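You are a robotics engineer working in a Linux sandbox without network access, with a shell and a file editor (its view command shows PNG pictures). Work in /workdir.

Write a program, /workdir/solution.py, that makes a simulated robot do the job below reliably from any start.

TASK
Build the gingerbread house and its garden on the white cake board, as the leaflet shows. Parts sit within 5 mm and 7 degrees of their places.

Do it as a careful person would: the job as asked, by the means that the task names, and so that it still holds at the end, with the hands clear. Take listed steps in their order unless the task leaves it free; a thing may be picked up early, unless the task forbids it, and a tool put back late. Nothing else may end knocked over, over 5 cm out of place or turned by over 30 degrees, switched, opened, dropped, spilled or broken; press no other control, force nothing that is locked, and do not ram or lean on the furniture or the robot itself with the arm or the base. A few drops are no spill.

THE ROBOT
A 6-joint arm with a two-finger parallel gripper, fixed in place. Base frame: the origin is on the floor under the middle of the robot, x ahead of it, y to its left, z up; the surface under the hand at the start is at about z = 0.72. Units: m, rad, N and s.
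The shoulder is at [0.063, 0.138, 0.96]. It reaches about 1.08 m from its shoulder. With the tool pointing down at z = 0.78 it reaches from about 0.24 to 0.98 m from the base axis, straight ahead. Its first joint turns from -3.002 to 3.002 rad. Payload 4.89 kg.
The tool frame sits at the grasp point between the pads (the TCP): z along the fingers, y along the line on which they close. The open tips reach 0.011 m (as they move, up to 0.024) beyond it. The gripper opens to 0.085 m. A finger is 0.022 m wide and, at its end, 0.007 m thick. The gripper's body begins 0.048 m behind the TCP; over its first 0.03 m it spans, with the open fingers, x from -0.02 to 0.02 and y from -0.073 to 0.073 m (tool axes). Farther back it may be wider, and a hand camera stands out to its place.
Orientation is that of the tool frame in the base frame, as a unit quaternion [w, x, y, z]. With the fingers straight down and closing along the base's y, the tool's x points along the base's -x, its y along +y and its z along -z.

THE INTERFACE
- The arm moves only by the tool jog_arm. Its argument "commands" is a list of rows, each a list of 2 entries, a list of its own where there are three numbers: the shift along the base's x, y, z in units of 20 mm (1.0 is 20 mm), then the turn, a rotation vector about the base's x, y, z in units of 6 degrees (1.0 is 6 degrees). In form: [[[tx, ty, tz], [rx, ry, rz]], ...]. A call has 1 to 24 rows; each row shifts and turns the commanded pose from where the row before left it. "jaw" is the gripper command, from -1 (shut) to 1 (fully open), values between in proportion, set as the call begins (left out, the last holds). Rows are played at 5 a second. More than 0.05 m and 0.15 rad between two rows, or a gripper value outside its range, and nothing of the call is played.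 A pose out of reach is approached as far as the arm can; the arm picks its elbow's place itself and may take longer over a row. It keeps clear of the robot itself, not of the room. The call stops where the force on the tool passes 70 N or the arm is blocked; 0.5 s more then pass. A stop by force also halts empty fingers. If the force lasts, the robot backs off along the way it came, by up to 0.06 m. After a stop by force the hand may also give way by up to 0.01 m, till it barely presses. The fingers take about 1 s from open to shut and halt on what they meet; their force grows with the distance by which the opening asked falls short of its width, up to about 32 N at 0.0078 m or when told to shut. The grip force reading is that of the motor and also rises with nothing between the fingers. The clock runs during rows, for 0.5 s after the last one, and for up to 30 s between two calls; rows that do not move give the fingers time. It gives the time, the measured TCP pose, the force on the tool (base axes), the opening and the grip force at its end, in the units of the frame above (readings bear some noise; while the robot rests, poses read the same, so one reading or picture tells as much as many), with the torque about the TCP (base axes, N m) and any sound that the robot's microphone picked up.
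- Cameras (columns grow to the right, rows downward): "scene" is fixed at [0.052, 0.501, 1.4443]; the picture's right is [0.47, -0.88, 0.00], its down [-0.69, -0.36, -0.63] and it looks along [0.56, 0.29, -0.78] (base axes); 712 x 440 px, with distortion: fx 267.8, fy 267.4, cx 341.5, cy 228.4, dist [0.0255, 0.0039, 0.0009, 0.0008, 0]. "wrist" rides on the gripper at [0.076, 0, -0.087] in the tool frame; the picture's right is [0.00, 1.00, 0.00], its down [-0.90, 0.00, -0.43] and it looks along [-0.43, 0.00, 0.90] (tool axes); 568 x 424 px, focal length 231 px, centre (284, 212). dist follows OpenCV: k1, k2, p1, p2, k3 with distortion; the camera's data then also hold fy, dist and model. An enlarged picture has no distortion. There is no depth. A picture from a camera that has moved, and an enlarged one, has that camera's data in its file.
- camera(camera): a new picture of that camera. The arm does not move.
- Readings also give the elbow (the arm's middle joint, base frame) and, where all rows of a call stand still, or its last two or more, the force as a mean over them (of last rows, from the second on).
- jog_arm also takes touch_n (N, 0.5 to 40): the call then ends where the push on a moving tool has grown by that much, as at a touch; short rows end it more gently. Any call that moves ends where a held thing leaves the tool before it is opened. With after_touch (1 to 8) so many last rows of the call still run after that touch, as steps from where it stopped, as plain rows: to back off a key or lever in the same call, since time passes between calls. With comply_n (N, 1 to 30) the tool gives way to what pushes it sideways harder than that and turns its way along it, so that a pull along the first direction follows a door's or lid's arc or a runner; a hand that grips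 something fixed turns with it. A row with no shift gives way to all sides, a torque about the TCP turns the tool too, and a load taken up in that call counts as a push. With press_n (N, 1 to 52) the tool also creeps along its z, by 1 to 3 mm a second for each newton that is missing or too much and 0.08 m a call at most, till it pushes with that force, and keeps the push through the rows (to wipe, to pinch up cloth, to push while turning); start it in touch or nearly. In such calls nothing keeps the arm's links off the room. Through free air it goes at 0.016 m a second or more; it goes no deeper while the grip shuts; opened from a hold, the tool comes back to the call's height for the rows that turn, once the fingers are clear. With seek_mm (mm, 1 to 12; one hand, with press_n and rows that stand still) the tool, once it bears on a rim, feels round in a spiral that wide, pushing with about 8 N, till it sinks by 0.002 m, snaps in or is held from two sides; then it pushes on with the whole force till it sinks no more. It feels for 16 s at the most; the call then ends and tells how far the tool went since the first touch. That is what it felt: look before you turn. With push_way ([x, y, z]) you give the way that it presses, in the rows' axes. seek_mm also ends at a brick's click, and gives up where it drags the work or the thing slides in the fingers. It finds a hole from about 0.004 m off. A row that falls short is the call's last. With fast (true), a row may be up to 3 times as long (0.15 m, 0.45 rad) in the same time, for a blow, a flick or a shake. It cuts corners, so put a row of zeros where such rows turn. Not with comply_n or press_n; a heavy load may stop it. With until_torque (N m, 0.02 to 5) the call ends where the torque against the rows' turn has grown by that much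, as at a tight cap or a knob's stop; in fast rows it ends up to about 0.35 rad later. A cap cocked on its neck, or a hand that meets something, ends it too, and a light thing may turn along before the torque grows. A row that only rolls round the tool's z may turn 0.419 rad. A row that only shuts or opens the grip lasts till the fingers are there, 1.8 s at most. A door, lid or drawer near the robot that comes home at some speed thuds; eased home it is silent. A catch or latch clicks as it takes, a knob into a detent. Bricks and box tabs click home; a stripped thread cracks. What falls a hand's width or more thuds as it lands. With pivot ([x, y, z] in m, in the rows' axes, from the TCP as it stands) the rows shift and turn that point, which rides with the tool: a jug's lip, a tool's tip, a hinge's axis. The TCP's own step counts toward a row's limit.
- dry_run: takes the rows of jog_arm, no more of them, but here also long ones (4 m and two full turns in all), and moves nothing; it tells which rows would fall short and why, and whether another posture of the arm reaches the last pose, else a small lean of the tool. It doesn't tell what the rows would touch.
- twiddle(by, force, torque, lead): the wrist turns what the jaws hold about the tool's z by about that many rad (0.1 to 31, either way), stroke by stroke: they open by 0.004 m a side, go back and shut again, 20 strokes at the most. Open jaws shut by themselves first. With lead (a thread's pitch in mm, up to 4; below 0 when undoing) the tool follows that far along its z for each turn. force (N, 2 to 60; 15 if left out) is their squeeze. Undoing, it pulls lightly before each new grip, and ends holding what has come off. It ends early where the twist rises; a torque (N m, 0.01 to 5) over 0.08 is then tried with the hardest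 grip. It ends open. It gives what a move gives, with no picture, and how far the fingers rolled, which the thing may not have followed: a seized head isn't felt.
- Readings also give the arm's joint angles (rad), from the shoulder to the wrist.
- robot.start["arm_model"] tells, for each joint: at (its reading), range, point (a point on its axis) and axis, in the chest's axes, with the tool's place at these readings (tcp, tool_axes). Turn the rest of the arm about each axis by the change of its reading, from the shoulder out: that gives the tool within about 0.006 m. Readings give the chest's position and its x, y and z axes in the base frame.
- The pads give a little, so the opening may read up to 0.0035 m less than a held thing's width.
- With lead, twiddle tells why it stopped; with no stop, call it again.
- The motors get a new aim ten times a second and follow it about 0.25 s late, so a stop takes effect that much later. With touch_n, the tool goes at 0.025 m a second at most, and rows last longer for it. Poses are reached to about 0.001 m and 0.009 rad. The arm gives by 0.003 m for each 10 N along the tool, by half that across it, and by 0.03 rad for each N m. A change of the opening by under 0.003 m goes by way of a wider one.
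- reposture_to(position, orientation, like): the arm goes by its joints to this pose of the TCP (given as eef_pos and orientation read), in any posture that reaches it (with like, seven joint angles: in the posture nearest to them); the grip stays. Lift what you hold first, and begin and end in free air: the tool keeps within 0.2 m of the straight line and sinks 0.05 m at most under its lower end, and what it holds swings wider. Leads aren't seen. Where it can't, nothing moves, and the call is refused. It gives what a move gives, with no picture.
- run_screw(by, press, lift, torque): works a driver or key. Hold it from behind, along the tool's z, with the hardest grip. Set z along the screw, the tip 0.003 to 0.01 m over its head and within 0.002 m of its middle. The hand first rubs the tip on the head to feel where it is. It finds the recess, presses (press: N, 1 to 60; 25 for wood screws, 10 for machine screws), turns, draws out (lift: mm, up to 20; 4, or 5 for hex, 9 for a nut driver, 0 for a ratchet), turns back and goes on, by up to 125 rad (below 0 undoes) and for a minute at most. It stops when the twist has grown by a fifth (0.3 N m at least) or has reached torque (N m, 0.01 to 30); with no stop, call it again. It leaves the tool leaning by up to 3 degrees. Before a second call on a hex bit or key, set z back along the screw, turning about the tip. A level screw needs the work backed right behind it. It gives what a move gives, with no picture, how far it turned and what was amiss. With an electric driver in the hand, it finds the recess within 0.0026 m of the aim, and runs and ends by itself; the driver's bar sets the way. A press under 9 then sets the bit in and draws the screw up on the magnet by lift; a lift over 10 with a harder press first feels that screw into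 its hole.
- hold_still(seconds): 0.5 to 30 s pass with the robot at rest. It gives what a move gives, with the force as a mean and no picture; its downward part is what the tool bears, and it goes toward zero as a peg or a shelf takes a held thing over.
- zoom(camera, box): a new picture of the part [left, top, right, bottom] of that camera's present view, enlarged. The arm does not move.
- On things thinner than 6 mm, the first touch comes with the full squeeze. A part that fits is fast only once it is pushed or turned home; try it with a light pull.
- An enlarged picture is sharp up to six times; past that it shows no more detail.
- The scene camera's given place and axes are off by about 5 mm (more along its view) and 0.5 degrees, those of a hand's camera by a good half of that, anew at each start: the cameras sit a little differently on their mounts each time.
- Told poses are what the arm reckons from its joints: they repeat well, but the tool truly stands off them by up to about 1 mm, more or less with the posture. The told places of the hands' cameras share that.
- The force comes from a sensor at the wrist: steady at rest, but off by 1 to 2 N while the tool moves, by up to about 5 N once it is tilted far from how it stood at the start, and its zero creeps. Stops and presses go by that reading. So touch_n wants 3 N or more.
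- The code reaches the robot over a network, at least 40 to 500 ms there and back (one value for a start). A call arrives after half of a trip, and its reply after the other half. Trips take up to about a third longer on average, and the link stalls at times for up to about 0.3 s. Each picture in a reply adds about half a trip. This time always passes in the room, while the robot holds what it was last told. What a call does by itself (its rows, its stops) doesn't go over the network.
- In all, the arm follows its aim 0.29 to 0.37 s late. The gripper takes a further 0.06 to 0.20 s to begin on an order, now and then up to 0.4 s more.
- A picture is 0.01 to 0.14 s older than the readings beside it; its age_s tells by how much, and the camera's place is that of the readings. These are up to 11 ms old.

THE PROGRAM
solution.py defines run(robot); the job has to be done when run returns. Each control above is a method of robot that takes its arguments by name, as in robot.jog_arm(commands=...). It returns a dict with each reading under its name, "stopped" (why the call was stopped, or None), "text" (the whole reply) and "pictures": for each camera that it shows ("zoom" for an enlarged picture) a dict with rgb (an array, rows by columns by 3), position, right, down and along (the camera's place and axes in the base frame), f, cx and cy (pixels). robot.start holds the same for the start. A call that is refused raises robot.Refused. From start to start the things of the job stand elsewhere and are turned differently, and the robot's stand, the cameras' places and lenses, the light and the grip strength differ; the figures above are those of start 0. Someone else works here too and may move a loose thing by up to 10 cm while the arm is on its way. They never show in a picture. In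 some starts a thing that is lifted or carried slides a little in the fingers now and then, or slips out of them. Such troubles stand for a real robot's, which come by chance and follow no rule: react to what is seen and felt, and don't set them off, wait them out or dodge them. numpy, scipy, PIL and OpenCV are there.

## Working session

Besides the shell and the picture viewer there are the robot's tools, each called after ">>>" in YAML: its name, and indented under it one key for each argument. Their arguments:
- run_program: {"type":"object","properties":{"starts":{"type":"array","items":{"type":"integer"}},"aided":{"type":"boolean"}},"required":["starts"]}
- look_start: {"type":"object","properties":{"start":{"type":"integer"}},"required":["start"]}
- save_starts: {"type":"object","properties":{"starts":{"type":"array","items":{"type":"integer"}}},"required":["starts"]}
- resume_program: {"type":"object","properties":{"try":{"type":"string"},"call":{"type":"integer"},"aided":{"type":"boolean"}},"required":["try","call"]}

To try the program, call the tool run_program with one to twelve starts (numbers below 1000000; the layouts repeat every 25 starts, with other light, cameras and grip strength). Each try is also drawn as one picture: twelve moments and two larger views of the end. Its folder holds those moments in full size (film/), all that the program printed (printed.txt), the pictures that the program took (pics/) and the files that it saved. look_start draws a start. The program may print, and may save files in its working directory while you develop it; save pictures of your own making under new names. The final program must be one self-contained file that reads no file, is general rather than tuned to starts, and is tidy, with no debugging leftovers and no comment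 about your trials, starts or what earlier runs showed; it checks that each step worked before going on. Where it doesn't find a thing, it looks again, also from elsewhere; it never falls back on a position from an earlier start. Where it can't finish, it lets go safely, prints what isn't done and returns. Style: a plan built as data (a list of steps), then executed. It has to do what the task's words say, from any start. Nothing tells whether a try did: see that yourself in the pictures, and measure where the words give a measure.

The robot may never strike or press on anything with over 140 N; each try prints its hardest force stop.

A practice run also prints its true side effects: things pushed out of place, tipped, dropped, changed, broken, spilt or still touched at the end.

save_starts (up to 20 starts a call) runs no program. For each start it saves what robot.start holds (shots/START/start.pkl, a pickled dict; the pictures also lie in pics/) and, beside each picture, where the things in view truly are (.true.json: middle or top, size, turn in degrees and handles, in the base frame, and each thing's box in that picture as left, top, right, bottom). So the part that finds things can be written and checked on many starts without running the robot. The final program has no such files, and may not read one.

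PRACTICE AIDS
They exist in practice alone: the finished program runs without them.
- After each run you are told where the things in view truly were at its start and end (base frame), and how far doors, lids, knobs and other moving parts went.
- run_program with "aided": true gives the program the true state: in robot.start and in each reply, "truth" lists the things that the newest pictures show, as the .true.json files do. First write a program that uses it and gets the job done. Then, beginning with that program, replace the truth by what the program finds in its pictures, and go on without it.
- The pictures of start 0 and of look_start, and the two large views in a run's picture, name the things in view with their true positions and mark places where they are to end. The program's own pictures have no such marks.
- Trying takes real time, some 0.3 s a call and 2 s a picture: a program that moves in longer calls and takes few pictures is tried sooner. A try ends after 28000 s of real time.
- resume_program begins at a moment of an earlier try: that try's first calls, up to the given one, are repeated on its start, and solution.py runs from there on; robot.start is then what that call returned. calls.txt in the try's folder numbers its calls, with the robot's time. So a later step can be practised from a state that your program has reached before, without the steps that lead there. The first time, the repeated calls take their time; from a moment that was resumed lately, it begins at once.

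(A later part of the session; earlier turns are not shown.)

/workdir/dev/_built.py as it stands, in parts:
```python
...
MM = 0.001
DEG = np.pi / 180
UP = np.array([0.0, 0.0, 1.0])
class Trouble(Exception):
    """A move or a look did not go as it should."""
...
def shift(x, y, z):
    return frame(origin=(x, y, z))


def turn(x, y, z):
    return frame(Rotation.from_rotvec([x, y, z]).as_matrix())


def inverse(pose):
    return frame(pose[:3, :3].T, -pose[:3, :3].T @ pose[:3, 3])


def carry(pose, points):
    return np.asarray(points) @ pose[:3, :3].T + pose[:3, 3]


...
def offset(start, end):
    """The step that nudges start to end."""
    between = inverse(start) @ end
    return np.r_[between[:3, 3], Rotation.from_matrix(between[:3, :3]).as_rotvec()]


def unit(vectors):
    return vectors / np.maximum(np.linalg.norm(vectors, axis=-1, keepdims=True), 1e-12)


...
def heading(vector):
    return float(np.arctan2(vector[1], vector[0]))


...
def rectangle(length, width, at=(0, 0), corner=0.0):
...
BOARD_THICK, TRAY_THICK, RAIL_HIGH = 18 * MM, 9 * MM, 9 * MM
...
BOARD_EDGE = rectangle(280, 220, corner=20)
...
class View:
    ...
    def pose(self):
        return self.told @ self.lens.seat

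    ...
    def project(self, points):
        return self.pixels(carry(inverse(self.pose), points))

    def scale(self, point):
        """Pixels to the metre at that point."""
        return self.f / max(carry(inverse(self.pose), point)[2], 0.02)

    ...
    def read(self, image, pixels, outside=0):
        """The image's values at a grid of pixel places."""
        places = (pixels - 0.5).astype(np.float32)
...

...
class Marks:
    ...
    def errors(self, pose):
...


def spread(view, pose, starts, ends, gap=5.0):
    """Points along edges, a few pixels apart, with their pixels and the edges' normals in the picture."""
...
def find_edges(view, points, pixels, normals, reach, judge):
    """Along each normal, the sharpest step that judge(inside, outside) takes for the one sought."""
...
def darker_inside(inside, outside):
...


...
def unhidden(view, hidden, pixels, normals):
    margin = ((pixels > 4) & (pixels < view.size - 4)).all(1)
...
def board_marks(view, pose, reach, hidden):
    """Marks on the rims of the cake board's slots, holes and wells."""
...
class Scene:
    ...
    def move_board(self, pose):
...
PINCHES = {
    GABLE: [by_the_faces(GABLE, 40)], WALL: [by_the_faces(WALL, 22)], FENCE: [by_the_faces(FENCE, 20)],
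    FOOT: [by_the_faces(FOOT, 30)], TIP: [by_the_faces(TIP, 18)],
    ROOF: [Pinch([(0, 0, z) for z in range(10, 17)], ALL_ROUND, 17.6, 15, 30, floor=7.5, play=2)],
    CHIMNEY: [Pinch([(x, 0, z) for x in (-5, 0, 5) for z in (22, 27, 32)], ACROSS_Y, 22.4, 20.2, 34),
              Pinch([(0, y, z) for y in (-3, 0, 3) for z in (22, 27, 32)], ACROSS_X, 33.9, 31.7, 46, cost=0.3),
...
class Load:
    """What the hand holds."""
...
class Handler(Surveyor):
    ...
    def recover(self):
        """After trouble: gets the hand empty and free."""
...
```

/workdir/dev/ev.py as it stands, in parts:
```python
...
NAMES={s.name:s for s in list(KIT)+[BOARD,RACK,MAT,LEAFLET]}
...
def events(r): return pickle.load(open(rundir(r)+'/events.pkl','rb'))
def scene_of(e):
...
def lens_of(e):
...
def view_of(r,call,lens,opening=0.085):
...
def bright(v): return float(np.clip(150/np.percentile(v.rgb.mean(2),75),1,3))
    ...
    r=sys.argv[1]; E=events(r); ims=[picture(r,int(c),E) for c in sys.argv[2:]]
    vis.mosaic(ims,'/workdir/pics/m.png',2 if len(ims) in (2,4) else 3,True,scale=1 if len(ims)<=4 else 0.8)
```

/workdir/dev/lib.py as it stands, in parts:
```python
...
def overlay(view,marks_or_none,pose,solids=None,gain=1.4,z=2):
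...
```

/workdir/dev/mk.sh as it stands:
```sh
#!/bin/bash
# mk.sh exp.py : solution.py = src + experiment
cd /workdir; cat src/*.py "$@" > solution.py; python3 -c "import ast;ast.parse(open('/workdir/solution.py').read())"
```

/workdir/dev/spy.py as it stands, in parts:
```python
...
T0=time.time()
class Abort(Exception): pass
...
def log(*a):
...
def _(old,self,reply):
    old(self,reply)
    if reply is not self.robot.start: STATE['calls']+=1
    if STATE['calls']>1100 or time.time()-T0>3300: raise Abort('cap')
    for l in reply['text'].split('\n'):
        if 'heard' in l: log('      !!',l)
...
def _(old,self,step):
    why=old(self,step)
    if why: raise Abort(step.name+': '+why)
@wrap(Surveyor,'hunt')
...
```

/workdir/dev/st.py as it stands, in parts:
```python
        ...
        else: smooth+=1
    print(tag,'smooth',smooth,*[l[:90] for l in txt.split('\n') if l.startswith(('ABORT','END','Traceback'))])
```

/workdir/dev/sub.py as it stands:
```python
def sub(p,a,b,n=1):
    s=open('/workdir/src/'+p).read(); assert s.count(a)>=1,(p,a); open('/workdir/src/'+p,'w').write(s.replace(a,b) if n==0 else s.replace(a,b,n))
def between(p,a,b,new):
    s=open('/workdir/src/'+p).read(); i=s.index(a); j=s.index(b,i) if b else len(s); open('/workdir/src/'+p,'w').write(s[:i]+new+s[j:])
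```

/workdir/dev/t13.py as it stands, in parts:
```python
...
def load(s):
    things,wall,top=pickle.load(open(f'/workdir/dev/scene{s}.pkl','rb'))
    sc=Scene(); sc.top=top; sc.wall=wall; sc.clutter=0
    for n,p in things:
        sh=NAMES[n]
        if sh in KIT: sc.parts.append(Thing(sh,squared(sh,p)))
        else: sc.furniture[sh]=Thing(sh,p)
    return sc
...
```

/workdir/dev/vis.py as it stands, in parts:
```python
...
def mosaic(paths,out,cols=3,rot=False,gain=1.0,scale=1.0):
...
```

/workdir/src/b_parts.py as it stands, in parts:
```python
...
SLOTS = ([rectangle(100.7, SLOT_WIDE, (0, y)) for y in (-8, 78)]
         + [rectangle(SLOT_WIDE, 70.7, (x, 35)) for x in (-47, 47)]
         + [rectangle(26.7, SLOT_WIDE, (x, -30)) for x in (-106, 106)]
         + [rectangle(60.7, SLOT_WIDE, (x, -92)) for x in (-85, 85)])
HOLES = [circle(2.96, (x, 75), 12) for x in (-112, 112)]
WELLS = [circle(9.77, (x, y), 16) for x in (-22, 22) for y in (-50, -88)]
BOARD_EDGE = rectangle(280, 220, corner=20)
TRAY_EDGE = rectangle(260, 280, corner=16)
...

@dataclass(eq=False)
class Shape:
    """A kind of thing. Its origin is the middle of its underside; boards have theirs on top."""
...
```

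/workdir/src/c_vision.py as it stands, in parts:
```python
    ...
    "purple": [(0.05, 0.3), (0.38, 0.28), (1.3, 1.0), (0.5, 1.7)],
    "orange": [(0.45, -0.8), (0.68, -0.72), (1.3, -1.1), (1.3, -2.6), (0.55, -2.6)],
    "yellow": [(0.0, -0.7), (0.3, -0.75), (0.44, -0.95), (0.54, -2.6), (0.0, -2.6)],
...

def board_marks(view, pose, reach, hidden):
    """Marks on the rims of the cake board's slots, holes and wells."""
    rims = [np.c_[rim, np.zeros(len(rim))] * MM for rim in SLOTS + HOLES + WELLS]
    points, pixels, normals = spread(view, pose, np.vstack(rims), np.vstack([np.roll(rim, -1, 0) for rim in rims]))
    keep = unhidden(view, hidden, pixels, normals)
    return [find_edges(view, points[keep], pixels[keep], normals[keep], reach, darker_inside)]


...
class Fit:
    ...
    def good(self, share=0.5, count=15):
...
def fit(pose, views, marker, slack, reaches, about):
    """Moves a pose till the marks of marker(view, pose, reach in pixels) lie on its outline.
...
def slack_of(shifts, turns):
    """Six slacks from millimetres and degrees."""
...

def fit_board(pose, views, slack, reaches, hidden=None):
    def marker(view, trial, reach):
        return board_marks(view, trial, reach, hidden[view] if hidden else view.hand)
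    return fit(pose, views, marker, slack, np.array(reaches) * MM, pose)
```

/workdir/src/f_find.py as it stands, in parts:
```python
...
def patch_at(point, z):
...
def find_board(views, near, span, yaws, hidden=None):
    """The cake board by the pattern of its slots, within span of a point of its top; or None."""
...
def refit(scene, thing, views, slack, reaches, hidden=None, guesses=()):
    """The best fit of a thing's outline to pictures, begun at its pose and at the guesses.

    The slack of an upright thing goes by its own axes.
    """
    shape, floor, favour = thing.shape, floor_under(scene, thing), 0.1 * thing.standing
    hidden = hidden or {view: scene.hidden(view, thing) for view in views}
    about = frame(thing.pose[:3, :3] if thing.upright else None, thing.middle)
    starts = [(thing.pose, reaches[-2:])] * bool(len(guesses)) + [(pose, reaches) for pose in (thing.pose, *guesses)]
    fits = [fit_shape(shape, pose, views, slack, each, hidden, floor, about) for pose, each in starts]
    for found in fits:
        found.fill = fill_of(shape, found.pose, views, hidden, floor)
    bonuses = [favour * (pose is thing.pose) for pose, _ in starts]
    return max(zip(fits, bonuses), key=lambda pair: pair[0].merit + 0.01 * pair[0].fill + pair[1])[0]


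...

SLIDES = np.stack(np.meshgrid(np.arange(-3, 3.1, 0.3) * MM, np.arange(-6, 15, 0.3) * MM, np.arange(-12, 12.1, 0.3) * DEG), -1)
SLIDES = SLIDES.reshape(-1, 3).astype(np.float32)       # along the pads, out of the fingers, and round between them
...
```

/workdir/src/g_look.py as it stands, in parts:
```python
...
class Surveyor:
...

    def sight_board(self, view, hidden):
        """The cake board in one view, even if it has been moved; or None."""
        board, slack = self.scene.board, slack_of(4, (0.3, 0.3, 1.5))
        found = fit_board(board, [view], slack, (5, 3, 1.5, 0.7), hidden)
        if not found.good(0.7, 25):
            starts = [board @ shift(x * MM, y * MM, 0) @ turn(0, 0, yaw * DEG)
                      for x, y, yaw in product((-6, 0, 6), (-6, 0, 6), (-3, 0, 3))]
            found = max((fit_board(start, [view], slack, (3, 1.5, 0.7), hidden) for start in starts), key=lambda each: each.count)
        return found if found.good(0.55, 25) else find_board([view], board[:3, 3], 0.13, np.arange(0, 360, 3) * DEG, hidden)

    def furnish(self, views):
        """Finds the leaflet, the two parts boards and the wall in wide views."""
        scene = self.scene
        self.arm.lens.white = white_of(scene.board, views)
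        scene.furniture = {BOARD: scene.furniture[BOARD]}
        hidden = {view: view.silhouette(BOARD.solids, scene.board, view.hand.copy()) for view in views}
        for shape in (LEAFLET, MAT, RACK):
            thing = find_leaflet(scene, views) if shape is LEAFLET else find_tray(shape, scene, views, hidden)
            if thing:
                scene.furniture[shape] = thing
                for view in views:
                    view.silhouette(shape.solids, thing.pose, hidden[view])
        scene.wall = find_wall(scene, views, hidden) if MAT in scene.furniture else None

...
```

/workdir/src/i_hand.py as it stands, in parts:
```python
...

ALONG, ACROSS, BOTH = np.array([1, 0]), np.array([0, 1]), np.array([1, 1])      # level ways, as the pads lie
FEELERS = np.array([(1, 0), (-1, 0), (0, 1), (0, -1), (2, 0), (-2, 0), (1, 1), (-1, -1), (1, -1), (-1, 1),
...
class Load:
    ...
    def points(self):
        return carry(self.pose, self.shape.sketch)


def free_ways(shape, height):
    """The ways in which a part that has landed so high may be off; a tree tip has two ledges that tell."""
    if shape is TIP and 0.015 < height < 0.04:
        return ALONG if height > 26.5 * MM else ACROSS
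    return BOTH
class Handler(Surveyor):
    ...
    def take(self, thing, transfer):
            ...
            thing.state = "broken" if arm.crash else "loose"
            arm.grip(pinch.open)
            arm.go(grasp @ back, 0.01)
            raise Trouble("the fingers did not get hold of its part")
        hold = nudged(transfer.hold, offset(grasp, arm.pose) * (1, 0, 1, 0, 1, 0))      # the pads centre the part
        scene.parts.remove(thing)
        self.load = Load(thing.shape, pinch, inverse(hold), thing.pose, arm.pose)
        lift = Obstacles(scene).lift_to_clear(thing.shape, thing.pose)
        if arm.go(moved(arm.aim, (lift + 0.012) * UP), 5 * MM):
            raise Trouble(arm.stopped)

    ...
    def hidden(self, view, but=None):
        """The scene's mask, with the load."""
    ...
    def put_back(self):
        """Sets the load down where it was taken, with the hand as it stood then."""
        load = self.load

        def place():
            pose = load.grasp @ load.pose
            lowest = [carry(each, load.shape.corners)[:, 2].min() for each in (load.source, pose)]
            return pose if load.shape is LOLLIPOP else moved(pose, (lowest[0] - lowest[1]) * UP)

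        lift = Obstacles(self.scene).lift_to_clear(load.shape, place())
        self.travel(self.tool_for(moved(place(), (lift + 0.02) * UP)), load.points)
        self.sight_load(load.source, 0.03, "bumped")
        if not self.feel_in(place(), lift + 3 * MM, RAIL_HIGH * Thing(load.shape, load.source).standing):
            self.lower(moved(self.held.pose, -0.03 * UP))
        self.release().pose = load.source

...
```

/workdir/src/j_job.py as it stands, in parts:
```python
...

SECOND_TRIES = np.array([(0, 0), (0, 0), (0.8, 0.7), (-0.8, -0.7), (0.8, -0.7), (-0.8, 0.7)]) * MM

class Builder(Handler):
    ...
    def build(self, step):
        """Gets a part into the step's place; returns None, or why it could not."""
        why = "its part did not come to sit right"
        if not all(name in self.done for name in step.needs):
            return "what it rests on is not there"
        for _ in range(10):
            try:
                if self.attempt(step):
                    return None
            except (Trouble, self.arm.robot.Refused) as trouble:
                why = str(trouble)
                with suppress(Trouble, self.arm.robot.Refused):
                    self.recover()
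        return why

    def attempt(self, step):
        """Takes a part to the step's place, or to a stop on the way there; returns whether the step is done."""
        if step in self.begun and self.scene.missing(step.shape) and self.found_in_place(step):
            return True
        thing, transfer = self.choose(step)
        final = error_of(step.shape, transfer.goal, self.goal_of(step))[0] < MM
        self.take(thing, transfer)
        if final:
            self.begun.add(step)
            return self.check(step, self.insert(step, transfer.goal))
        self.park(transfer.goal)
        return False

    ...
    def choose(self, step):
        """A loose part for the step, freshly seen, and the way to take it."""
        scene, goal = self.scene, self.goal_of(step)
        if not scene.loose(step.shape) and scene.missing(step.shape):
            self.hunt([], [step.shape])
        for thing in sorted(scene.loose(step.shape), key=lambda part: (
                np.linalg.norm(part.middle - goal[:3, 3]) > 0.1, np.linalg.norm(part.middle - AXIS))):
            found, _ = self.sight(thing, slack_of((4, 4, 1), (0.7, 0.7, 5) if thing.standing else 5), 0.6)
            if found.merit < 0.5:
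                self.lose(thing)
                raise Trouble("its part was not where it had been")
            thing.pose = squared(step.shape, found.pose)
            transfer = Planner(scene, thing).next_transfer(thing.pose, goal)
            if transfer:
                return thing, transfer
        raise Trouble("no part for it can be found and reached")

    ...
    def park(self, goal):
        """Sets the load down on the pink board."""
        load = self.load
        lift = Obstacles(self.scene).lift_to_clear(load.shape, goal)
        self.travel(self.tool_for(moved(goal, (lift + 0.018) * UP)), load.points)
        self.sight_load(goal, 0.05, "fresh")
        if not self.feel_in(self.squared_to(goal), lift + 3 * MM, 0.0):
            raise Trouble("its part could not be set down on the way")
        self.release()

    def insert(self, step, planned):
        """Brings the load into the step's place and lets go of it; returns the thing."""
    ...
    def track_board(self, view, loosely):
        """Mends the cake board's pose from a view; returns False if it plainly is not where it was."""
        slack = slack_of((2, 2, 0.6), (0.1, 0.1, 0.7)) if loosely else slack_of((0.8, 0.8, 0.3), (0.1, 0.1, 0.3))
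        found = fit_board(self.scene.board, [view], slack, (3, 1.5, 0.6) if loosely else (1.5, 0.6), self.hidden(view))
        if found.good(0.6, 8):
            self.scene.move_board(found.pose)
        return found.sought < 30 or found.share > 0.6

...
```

```bash
cd /workdir/dev; cp -r ../src ../old/src_027; cat > /tmp/e1.py <<'EOF'
import sys; sys.path.insert(0,'/workdir/dev')
from sub import *
sub('c_vision.py','"orange": [(0.45, -0.8), (0.68, -0.72), (1.3, -1.1),','"orange": [(0.43, -0.62), (0.64, -0.56), (1.3, -1.1),')
sub('f_find.py','0.1 * thing.standing\n','0.1 * (thing.standing or thing.state == "placed")\n')
sub('f_find.py','np.arange(-6, 15, 0.3) * MM','np.arange(-6, 19, 0.3) * MM')
# board: no drift, several starts
between('g_look.py','    def sight_board(','    def furnish(','''    def follow_board(self, view, hidden, slack, reaches, span):
        """A fit of the cake board near where it was; the slots' floors can mislead it, so other starts are tried too."""
        board = self.scene.board
        board = patch_at(board[:3, 3], self.scene.top + BOARD_THICK) @ turn(0, 0, heading(board[:3, 0]))
        first = fit_board(board, [view], slack, reaches, hidden)
        starts = [board @ shift(x * span, y * span, 0) @ turn(0, 0, yaw * span / 0.12)
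                  for x, y, yaw in product((0, -1, 1), repeat=3) if span and first.share < 0.85 and (x or y or yaw)]
        fits = [first] + [fit_board(start, [view], slack, reaches[-3:], hidden) for start in starts]
        return max(fits, key=lambda found: 1.12 * found.count + 3 if found is first else found.count)

    def sight_board(self, view, hidden):
        """The cake board in one view, even if it has been moved; or None."""
        found = self.follow_board(view, hidden, slack_of(4, (0.3, 0.3, 1.5)), (5, 3, 1.5, 0.7), 6 * MM)
        if found.good(0.55, 25):
            return found
        return find_board([view], self.scene.board[:3, 3], 0.13, np.arange(0, 360, 3) * DEG, hidden)

''')
between('j_job.py','        slack = slack_of((2, 2, 0.6), (0.1, 0.1, 0.7)) if loosely','        if found.good(0.6, 8):','''        search = ((slack_of((2, 2, 0.6), (0.1, 0.1, 0.7)), (3, 1.5, 0.6), 3.5 * MM) if loosely
                  else (slack_of((0.8, 0.8, 0.5), (0.1, 0.1, 0.3)), (1.5, 0.6), 0))
        found = self.follow_board(view, self.hidden(view), *search)
''')
# more room under the load
sub('i_hand.py','''        return carry(self.pose, self.shape.sketch)
''','''        return carry(self.pose, self.shape.sketch)

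    @property
    def room(self):
        """Its points, and those to which it may sag as it slides in the fingers."""
        return np.vstack([self.points, self.points + 8 * MM * UP])
''')
sub('i_hand.py','(lift + 0.012) * UP), 5 * MM)','(lift + HOVER) * UP), 5 * MM)')
sub('i_hand.py','(lift + 0.02) * UP)), load.points)','(lift + HOVER) * UP)), load.room)')
sub('j_job.py','(lift + 0.018) * UP)), load.points)','(lift + HOVER) * UP)), load.room)',0)
sub('i_hand.py','ALONG, ACROSS, BOTH =','HOVER = 0.022      # the gap under a load as it sets out and as it arrives\nALONG, ACROSS, BOTH =')
EOF
python3 /tmp/e1.py; grep -n "scene.top\b" ../src/g_look.py | head
```

```text
86:        scene.top = board[2, 3] - BOARD_THICK
98:        board = patch_at(board[:3, 3], self.scene.top + BOARD_THICK) @ turn(0, 0, heading(board[:3, 0]))
149:        point, ahead = np.r_[point[:2], self.scene.top + 0.02], heading(point - AXIS)
151:        return search(self.scene, views, patch_at(point, self.scene.top), (radius + 0.08,) * 2, 2.5 * MM, 0.52)
```

```bash
cd /workdir/dev; grep -h "cake board \[" ../runs/02[67]*/log.txt | cut -c1-70; cat > t32.py <<'EOF'
from ev import *
class B(Builder):
    def __init__(s): pass
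for r in sorted(glob.glob('/workdir/runs/%s*'%sys.argv[1])):
    E=events(r); out=[]; n=0; t=time.time()
    for e in E:
        if e['kind']=='board':
            c,op=e['views'][0]; v=view_of(r,c,lens_of(e),op); b=B(); b.scene=scene_of(e); b.scene.move_board(e['prior']); b.load=None
            if e['load']: sh=NAMES[e['load'][0]]; b.load=Load(sh,PINCHES[sh][e['load'][1]],e['load'][2],None,None)
            f=b.follow_board(v,b.hidden(v),slack_of((2,2,0.6),(0.1,0.1,0.7)),(3,1.5,0.6),3.5*MM); n+=1
            d=(f.pose[:3,3]-e['fitted'][:3,3])*1e3
            if np.linalg.norm(d)>1 or f.share<0.7: out.append('%d(%.2f/%d %.1f %.1f %.1f)'%(c,f.share,f.count,*d))
    print(r[-12:],n,'%.0fs'%(time.time()-t),*out)
EOF
python3 t32.py '02[67]'
```

```text
     cake board [479.8, 475.9, 728.8] [0.0, 0.0, -42.8]
     cake board [536.7, 531.0, 729.4] [0.0, 0.0, -44.8]
     cake board [538.3, 530.7, 729.2] [0.0, 0.0, -45.4]
     cake board [405.0, 396.6, 729.2] [0.0, 0.0, 130.9]
     cake board [481.3, 475.5, 729.1] [0.0, 0.0, -42.2]
     cake board [430.5, 495.3, 729.1] [0.0, 0.0, -45.0]
     cake board [537.6, 530.7, 729.4] [0.0, 0.0, -45.1]
     cake board [451.2, 438.4, 728.5] [0.0, 0.0, 27.5]
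026_start550 19 1s
026_start553 16 1s
026_start554 33 2s 313(0.16/5 0.2 4.8 0.1) 355(0.30/13 -0.3 -5.0 0.0) 422(0.95/139 0.5 3.1 -0.2) 436(1.00/152 1.6 3.3 -0.3)
026_start559 26 1s
027_start575 38 3s 313(0.91/73 -1.0 -1.7 0.1) 326(0.85/62 -1.1 -1.3 0.3) 328(0.72/41 1.6 4.8 -0.2) 330(0.18/7 0.3 -5.1 -0.4) 332(0.16/4 -0.4 -5.7 -0.3) 359(0.84/64 0.9 -1.0 -0.3)
027_start576 13 1s
027_start578 52 3s 372(0.97/190 0.9 1.6 -2.2) 386(0.99/150 0.8 2.0 -2.3) 388(0.52/86 3.4 4.1 -5.1) 390(0.64/94 2.0 5.3 -5.4)
027_start587 38 2s 318(0.91/73 2.0 -1.0 0.3) 331(0.80/61 1.7 -0.4 0.4) 333(0.76/58 -3.9 -2.9 2.2) 335(0.98/42 -4.3 -2.7 2.0) 337(0.89/34 0.5 0.6 1.8) 347(0.79/42 -0.1 -1.9 1.5) 359(0.92/178 -0.2 -1.0 1.6) 361(0.75/66 -0.8 -0.3 1.5) 375(0.87/85 0.5 -1.6 1.2)
```

```bash
cd /workdir/dev; grep -n "board c3[0-9][0-9] " ../runs/027_start575/log.txt ../runs/027_start587/log.txt | cut -d: -f3 | cut -c1-100 | head -40; cat > t33.py <<'EOF'
from ev import *
ims=[]
for a in sys.argv[1:]:
    r,c=a.split(':'); c=int(c); E=events(r)
    e=next(e for e in E if e['kind']=='board' and e['views'][0][0]==c); v=view_of(r,c,lens_of(e),e['views'][0][1])
    sc=scene_of(e); hid=sc.hidden(v)
    im=overlay(v,board_marks(v,e['fitted'],2.5,hid),e['fitted'],gain=bright(v),z=1); cv2.putText(im,a,(4,16),0,0.55,(0,0,0),3); cv2.putText(im,a,(4,16),0,0.55,(255,255,255),1); ims.append(im)
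vis.mosaic(ims,'/workdir/pics/m.png',3,False,scale=0.85)
EOF
python3 t33.py 575:326 575:328 575:330 587:331 587:333 587:335
```

```text
   board c301 share 0.84 n 62 [0.22, 0.32, -0.01] [0.0, 0.0, 0.0] True
   board c313 share 0.98 n 55 [0.85, 1.37, 0.04] [-0.0, 0.0, 0.0] True
   board c326 share 0.40 n 32 [0.0, 0.0, 0.0] [-0.0, -0.0, 0.0] False
   board c328 share 0.11 n 15 [0.0, 0.0, 0.0] [-0.0, -0.0, -0.0] False
   board c330 share 0.04 n 5 [0.0, 0.0, 0.0] [-0.0, -0.0, -0.0] False
   board c332 share 0.00 n 0 [0.0, 0.0, 0.0] [0.0, 0.0, 0.0] True
   board c344 share 0.84 n 79 [0.36, 0.34, 0.05] [-0.0, -0.0, 0.0] True
   board c357 share 0.93 n 176 [-1.39, -1.28, -0.1] [-0.0, -0.0, -0.1] True
   board c359 share 0.72 n 54 [0.06, -0.19, -0.01] [0.0, 0.0, -0.0] True
   board c370 share 0.85 n 72 [0.67, 0.14, 0.0] [-0.0, -0.0, 0.1] True
   board c304 share 1.00 n 216 [0.14, -0.28, -0.16] [0.0, -0.0, -0.0] True
   board c306 share 0.93 n 40 [-0.35, 0.1, -0.05] [0.0, 0.0, 0.0] True
   board c318 share 0.87 n 40 [-1.53, 0.76, -0.13] [0.0, 0.0, 0.1] True
   board c331 share 0.19 n 15 [0.0, 0.0, 0.0] [0.0, -0.0, 0.0] False
   board c333 share 0.07 n 7 [0.0, 0.0, 0.0] [0.0, -0.0, 0.0] False
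   board c335 share 0.00 n 0 [0.0, 0.0, 0.0] [0.0, -0.0, 0.0] False
   board c337 share 0.88 n 38 [-0.51, -1.42, -0.04] [-0.0, 0.0, -0.3] True
   board c347 share 0.78 n 38 [-0.3, 0.69, 0.21] [-0.0, 0.0, -0.3] True
   board c359 share 0.68 n 133 [0.65, -1.63, 0.16] [0.0, -0.0, -0.2] True
   board c361 share 0.70 n 62 [0.63, -0.68, 0.06] [0.0, -0.0, -0.1] True
   board c375 share 0.80 n 80 [-1.35, 1.28, 0.32] [0.0, -0.0, 0.0] True
```

View /workdir/pics/m.png

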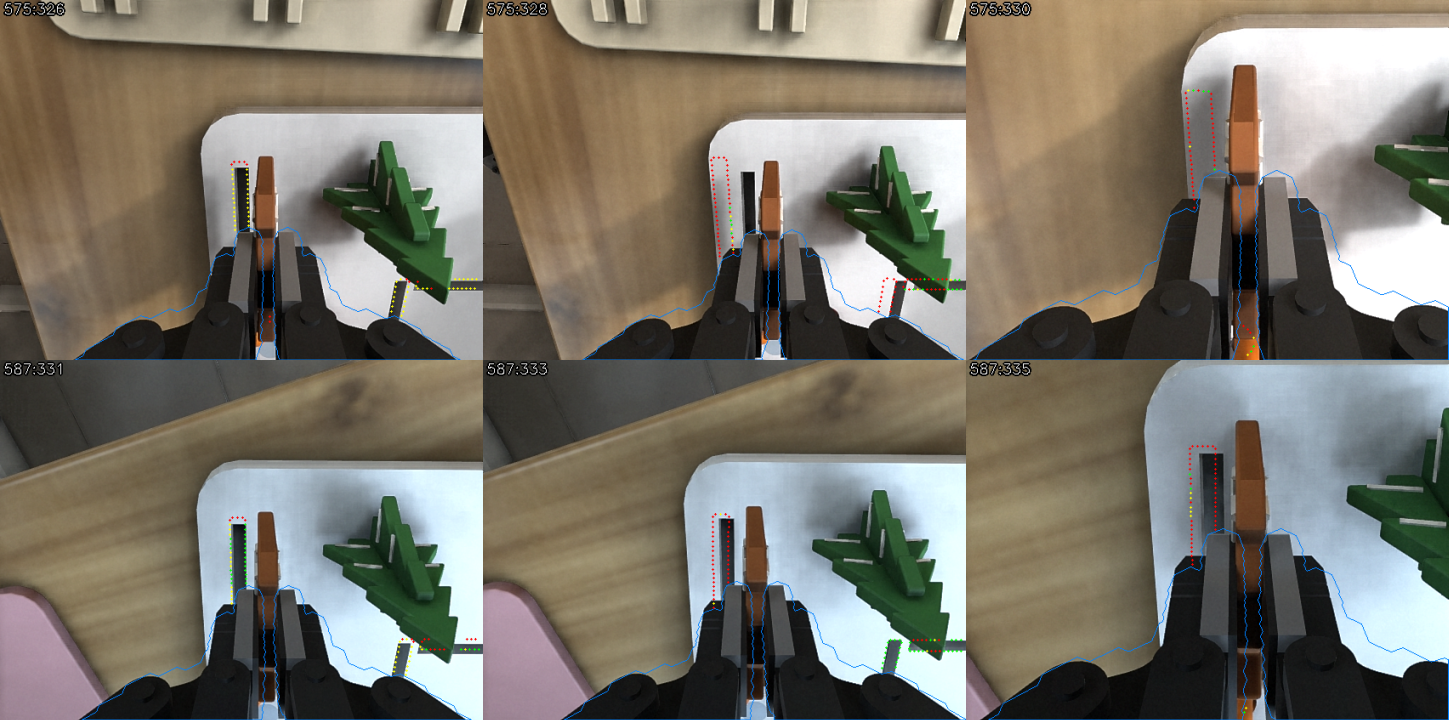

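```bash
cd /workdir/dev; cat > t34.py <<'EOF'
from ev import *
rim=np.c_[BOARD_EDGE,np.zeros(len(BOARD_EDGE))]*MM
rows=[]
for r in sorted(glob.glob('/workdir/runs/02[67]*')):
    E=events(r)
    for e in E:
        if e['kind']=='board':
            c,op=e['views'][0]; v=view_of(r,c,lens_of(e),op); sc=scene_of(e); hid=sc.hidden(v)
            f=fit_board(e['fitted'],[v],slack_of((2,2,1),(0.2,0.2,0.7)),(1,0.6),{v:hid})
            if not f.good(0.9,130): continue
            pts,px,nr=spread(v,f.pose,rim,np.roll(rim,-1,0)); k=unhidden(v,hid,px,nr)
            m=find_edges(v,pts[k],px[k],nr[k],2*MM*v.scale(f.pose[:3,3]),lambda a,b:darker_inside(b,a))
            if not len(m.points): continue
            err=m.errors(f.pose); eye=carry(inverse(f.pose),v.pose[:3,3])
            for p,n,ee,w in zip(m.points,m.normals,err,m.weights):
                q=np.clip(p[:2],(-0.12,-0.09),(0.12,0.09)); out=np.r_[unit(p[:2]-q),0]
                s=(v.project(carry(f.pose,p+out*MM))-v.project(carry(f.pose,p)))@n
                kind=0 if abs(out[0])>0.999 else 1 if abs(out[1])>0.999 else 2
                rows.append((kind,(eye-p)@out>0,w>0,-ee/s,s))
R=np.array(rows,float)
for kind in range(3):
    for near in (0,1):
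        S=R[(R[:,0]==kind)&(R[:,1]==near)]; G=S[S[:,2]>0]
        if len(G): print(kind,'side shown' if near else 'side hidden',len(S),'found %.2f'%S[:,2].mean(),np.percentile(G[:,3],[5,25,50,75,95]).round(2),'s',np.median(S[:,4]).round(1))
EOF
python3 t34.py
```

```text
0 side hidden 6112 found 0.99 [-0.08  0.07  0.16  0.25  0.44] s 2.1
0 side shown 546 found 1.00 [-0.01  0.03  0.05  0.11  1.37] s 2.5
1 side hidden 5088 found 0.99 [-0.01  0.05  0.11  0.23  0.48] s 2.2
1 side shown 2256 found 0.99 [-0.02  0.04  0.09  0.15  0.66] s 2.7
2 side hidden 788 found 0.99 [0.34 0.49 0.82 0.96 1.27] s 1.9
2 side shown 115 found 1.00 [0.32 0.45 0.72 0.9  1.05] s 2.6
```

```bash
cd /workdir/dev; cat > /tmp/e2.py <<'EOF'
import sys; sys.path.insert(0,'/workdir/dev')
from sub import *
sub('b_parts.py','rectangle(280, 220, corner=20)','rectangle(280.25, 220.25, corner=18)')
between('c_vision.py','def board_marks(','@dataclass\nclass Fit','''def rim_marks(view, pose, reach, hidden, rims, judge):
    rims = [np.c_[rim, np.zeros(len(rim))] * MM for rim in rims]
    points, pixels, normals = spread(view, pose, np.vstack(rims), np.vstack([np.roll(rim, -1, 0) for rim in rims]))
    keep = unhidden(view, hidden, pixels, normals)
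    return find_edges(view, points[keep], pixels[keep], normals[keep], reach, judge)


def board_marks(view, pose, reach, hidden, edge=False):
    """Marks on the rims of the cake board's slots, holes and wells; if asked, lighter ones on its edge too."""
    marks = [rim_marks(view, pose, reach, hidden, SLOTS + HOLES + WELLS, darker_inside)]
    if edge:
        marks.append(rim_marks(view, pose, reach, hidden, [BOARD_EDGE], lambda *sides: 0.4 * darker_inside(*sides[::-1])))
    return marks


''')
sub('c_vision.py','def fit_board(pose, views, slack, reaches, hidden=None):','def fit_board(pose, views, slack, reaches, hidden=None, edge=False):')
sub('c_vision.py','hidden[view] if hidden else view.hand)\n    return fit(pose, views, marker, slack, np.array(reaches) * MM, pose)','hidden[view] if hidden else view.hand, edge)\n    return fit(pose, views, marker, slack, np.array(reaches) * MM, pose)')
sub('g_look.py','first = fit_board(board, [view], slack, reaches, hidden)','first = fit_board(board, [view], slack, reaches, hidden, True)')
sub('g_look.py','slack, reaches[-3:], hidden) for','slack, reaches[-3:], hidden, True) for')
EOF
python3 /tmp/e2.py; cat > t32.py <<'EOF'
from ev import *
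class B(Builder):
    def __init__(s): pass
for r in sorted(glob.glob('/workdir/runs/%s*'%sys.argv[1])):
    E=events(r); out=[]; n=0; t=time.time(); cur=None; ds=[]
    for e in E:
        if e['kind']=='board':
            c,op=e['views'][0]; v=view_of(r,c,lens_of(e),op); b=B(); b.scene=scene_of(e); b.load=None
            if cur is None: cur=ref=e['prior']
            b.scene.move_board(cur)
            if e['load']: sh=NAMES[e['load'][0]]; b.load=Load(sh,PINCHES[sh][e['load'][1]],e['load'][2],None,None)
            f=b.follow_board(v,b.hidden(v),slack_of((2,2,0.6),(0.1,0.1,0.7)),(3,1.5,0.6),3.5*MM); n+=1
            d=(f.pose[:3,3]-cur[:3,3])*1e3; ds.append(np.linalg.norm(d))
            if np.linalg.norm(d)>1 or f.share<0.8: out.append('%d(%.2f/%d %.1f %.1f %.1f %.1f)'%(c,f.share,f.count,*d,offset(cur,f.pose)[5]/DEG))
            if f.good(0.6,8): cur=f.pose
    print(r[-12:],n,'median step %.2f'%np.median(ds),'end',((cur-ref)[:3,3]*1e3).round(1),round(offset(ref,cur)[5]/DEG,2),*out)
EOF
python3 t32.py '02[67]'
```

```text
026_start550 19 median step 0.37 end [-0.3  0.   0.1] 0.0 76(0.97/350 1.0 -0.5 0.1 0.0)
026_start553 16 median step 0.36 end [ 0.2 -0.2  0.2] 0.01
026_start554 33 median step 0.62 end [ 1.4  0.8 -0.1] 0.24 78(0.99/406 0.9 -0.4 -0.2 -0.0) 344(1.00/269 0.5 1.1 0.1 0.0) 367(1.00/302 -0.4 -1.9 -0.1 0.0) 402(1.00/306 1.4 1.0 0.1 -0.0)
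026_start559 26 median step 0.19 end [-0.5  0.   0.1] -0.12
027_start575 38 median step 0.54 end [-0.6 -0.3  0.1] 0.12 78(1.00/451 -1.2 -1.9 0.1 -0.1) 111(1.00/263 -0.3 1.7 -0.2 -0.1) 123(1.00/323 0.9 0.5 0.5 0.1) 136(1.00/462 -1.4 -1.2 -0.4 -0.1) 163(1.00/444 0.9 1.5 0.7 -0.0) 186(1.00/430 -0.5 -2.1 0.3 -0.1) 199(1.00/342 -1.0 -0.3 0.3 -0.1) 211(0.99/354 0.8 1.0 -0.0 0.1) 357(0.95/275 -1.3 -1.2 -0.3 -0.2) 359(0.93/169 1.0 -1.2 -0.3 0.1) 370(0.84/160 -0.3 1.3 0.4 0.1)
027_start576 13 median step 0.26 end [-0.   0.   0.2] 0.01
027_start578 52 median step 0.29 end [-0.1 -0.1  0.1] -0.0 490(0.79/191 -0.0 -0.1 -0.0 -0.1)
027_start587 38 median step 0.38 end [-0.1 -0.6 -0. ] 0.01 92(1.00/517 0.5 -1.0 -0.1 0.0) 115(1.00/262 -0.9 1.1 0.2 -0.0) 152(0.99/438 0.8 -1.2 0.1 -0.0) 179(0.92/383 -0.3 1.1 0.1 -0.1) 203(0.99/421 0.3 -1.0 0.5 -0.0)
```

```bash
cd /workdir/dev; cat > /tmp/e3.py <<'EOF'
import sys; sys.path.insert(0,'/workdir/dev')
from sub import *
between('j_job.py','        why = "its part did not come to sit right"','    def attempt(','''        if not all(name in self.done for name in step.needs):
            return "what it rests on is not there"
        troubles = []
        while len(troubles) < 12 and troubles.count(OUT_OF_REACH) < 3:
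            try:
                if self.attempt(step):
                    return None
                troubles.append("its part did not come to sit right")
            except (Trouble, self.arm.robot.Refused) as trouble:
                troubles.append(str(trouble))
                with suppress(Trouble, self.arm.robot.Refused):
                    self.recover()
        return troubles[-1]

''')
sub('j_job.py','raise Trouble("no part for it can be found and reached")','raise Trouble(OUT_OF_REACH)')
sub('j_job.py','SECOND_TRIES = ','OUT_OF_REACH = "no part for it can be found and reached"\nSECOND_TRIES = ')
s=open('/workdir/dev/spy.py').read()
s=s.replace("    if why: raise Abort(step.name+': '+why)","    if why:\n        log('FAILED',step.name,why); STATE['fails']=STATE.get('fails',0)+1\n        if STATE['fails']>2: raise Abort(step.name+': '+why)\n    return why")
s=s.replace("STATE['calls']>1100 or time.time()-T0>3300","STATE['calls']>1300 or time.time()-T0>3600")
open('/workdir/dev/spy.py','w').write(s)
s=open('/workdir/dev/st.py').read().replace("('ABORT','END','Traceback')","('ABORT','END','Traceback','FAILED')"); open('/workdir/dev/st.py','w').write(s)
EOF
python3 /tmp/e3.py; cd /workdir; dev/mk.sh dev/spy.py; python3 -c "import solution"; rm -f log.txt
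```

```text
(no output)
```

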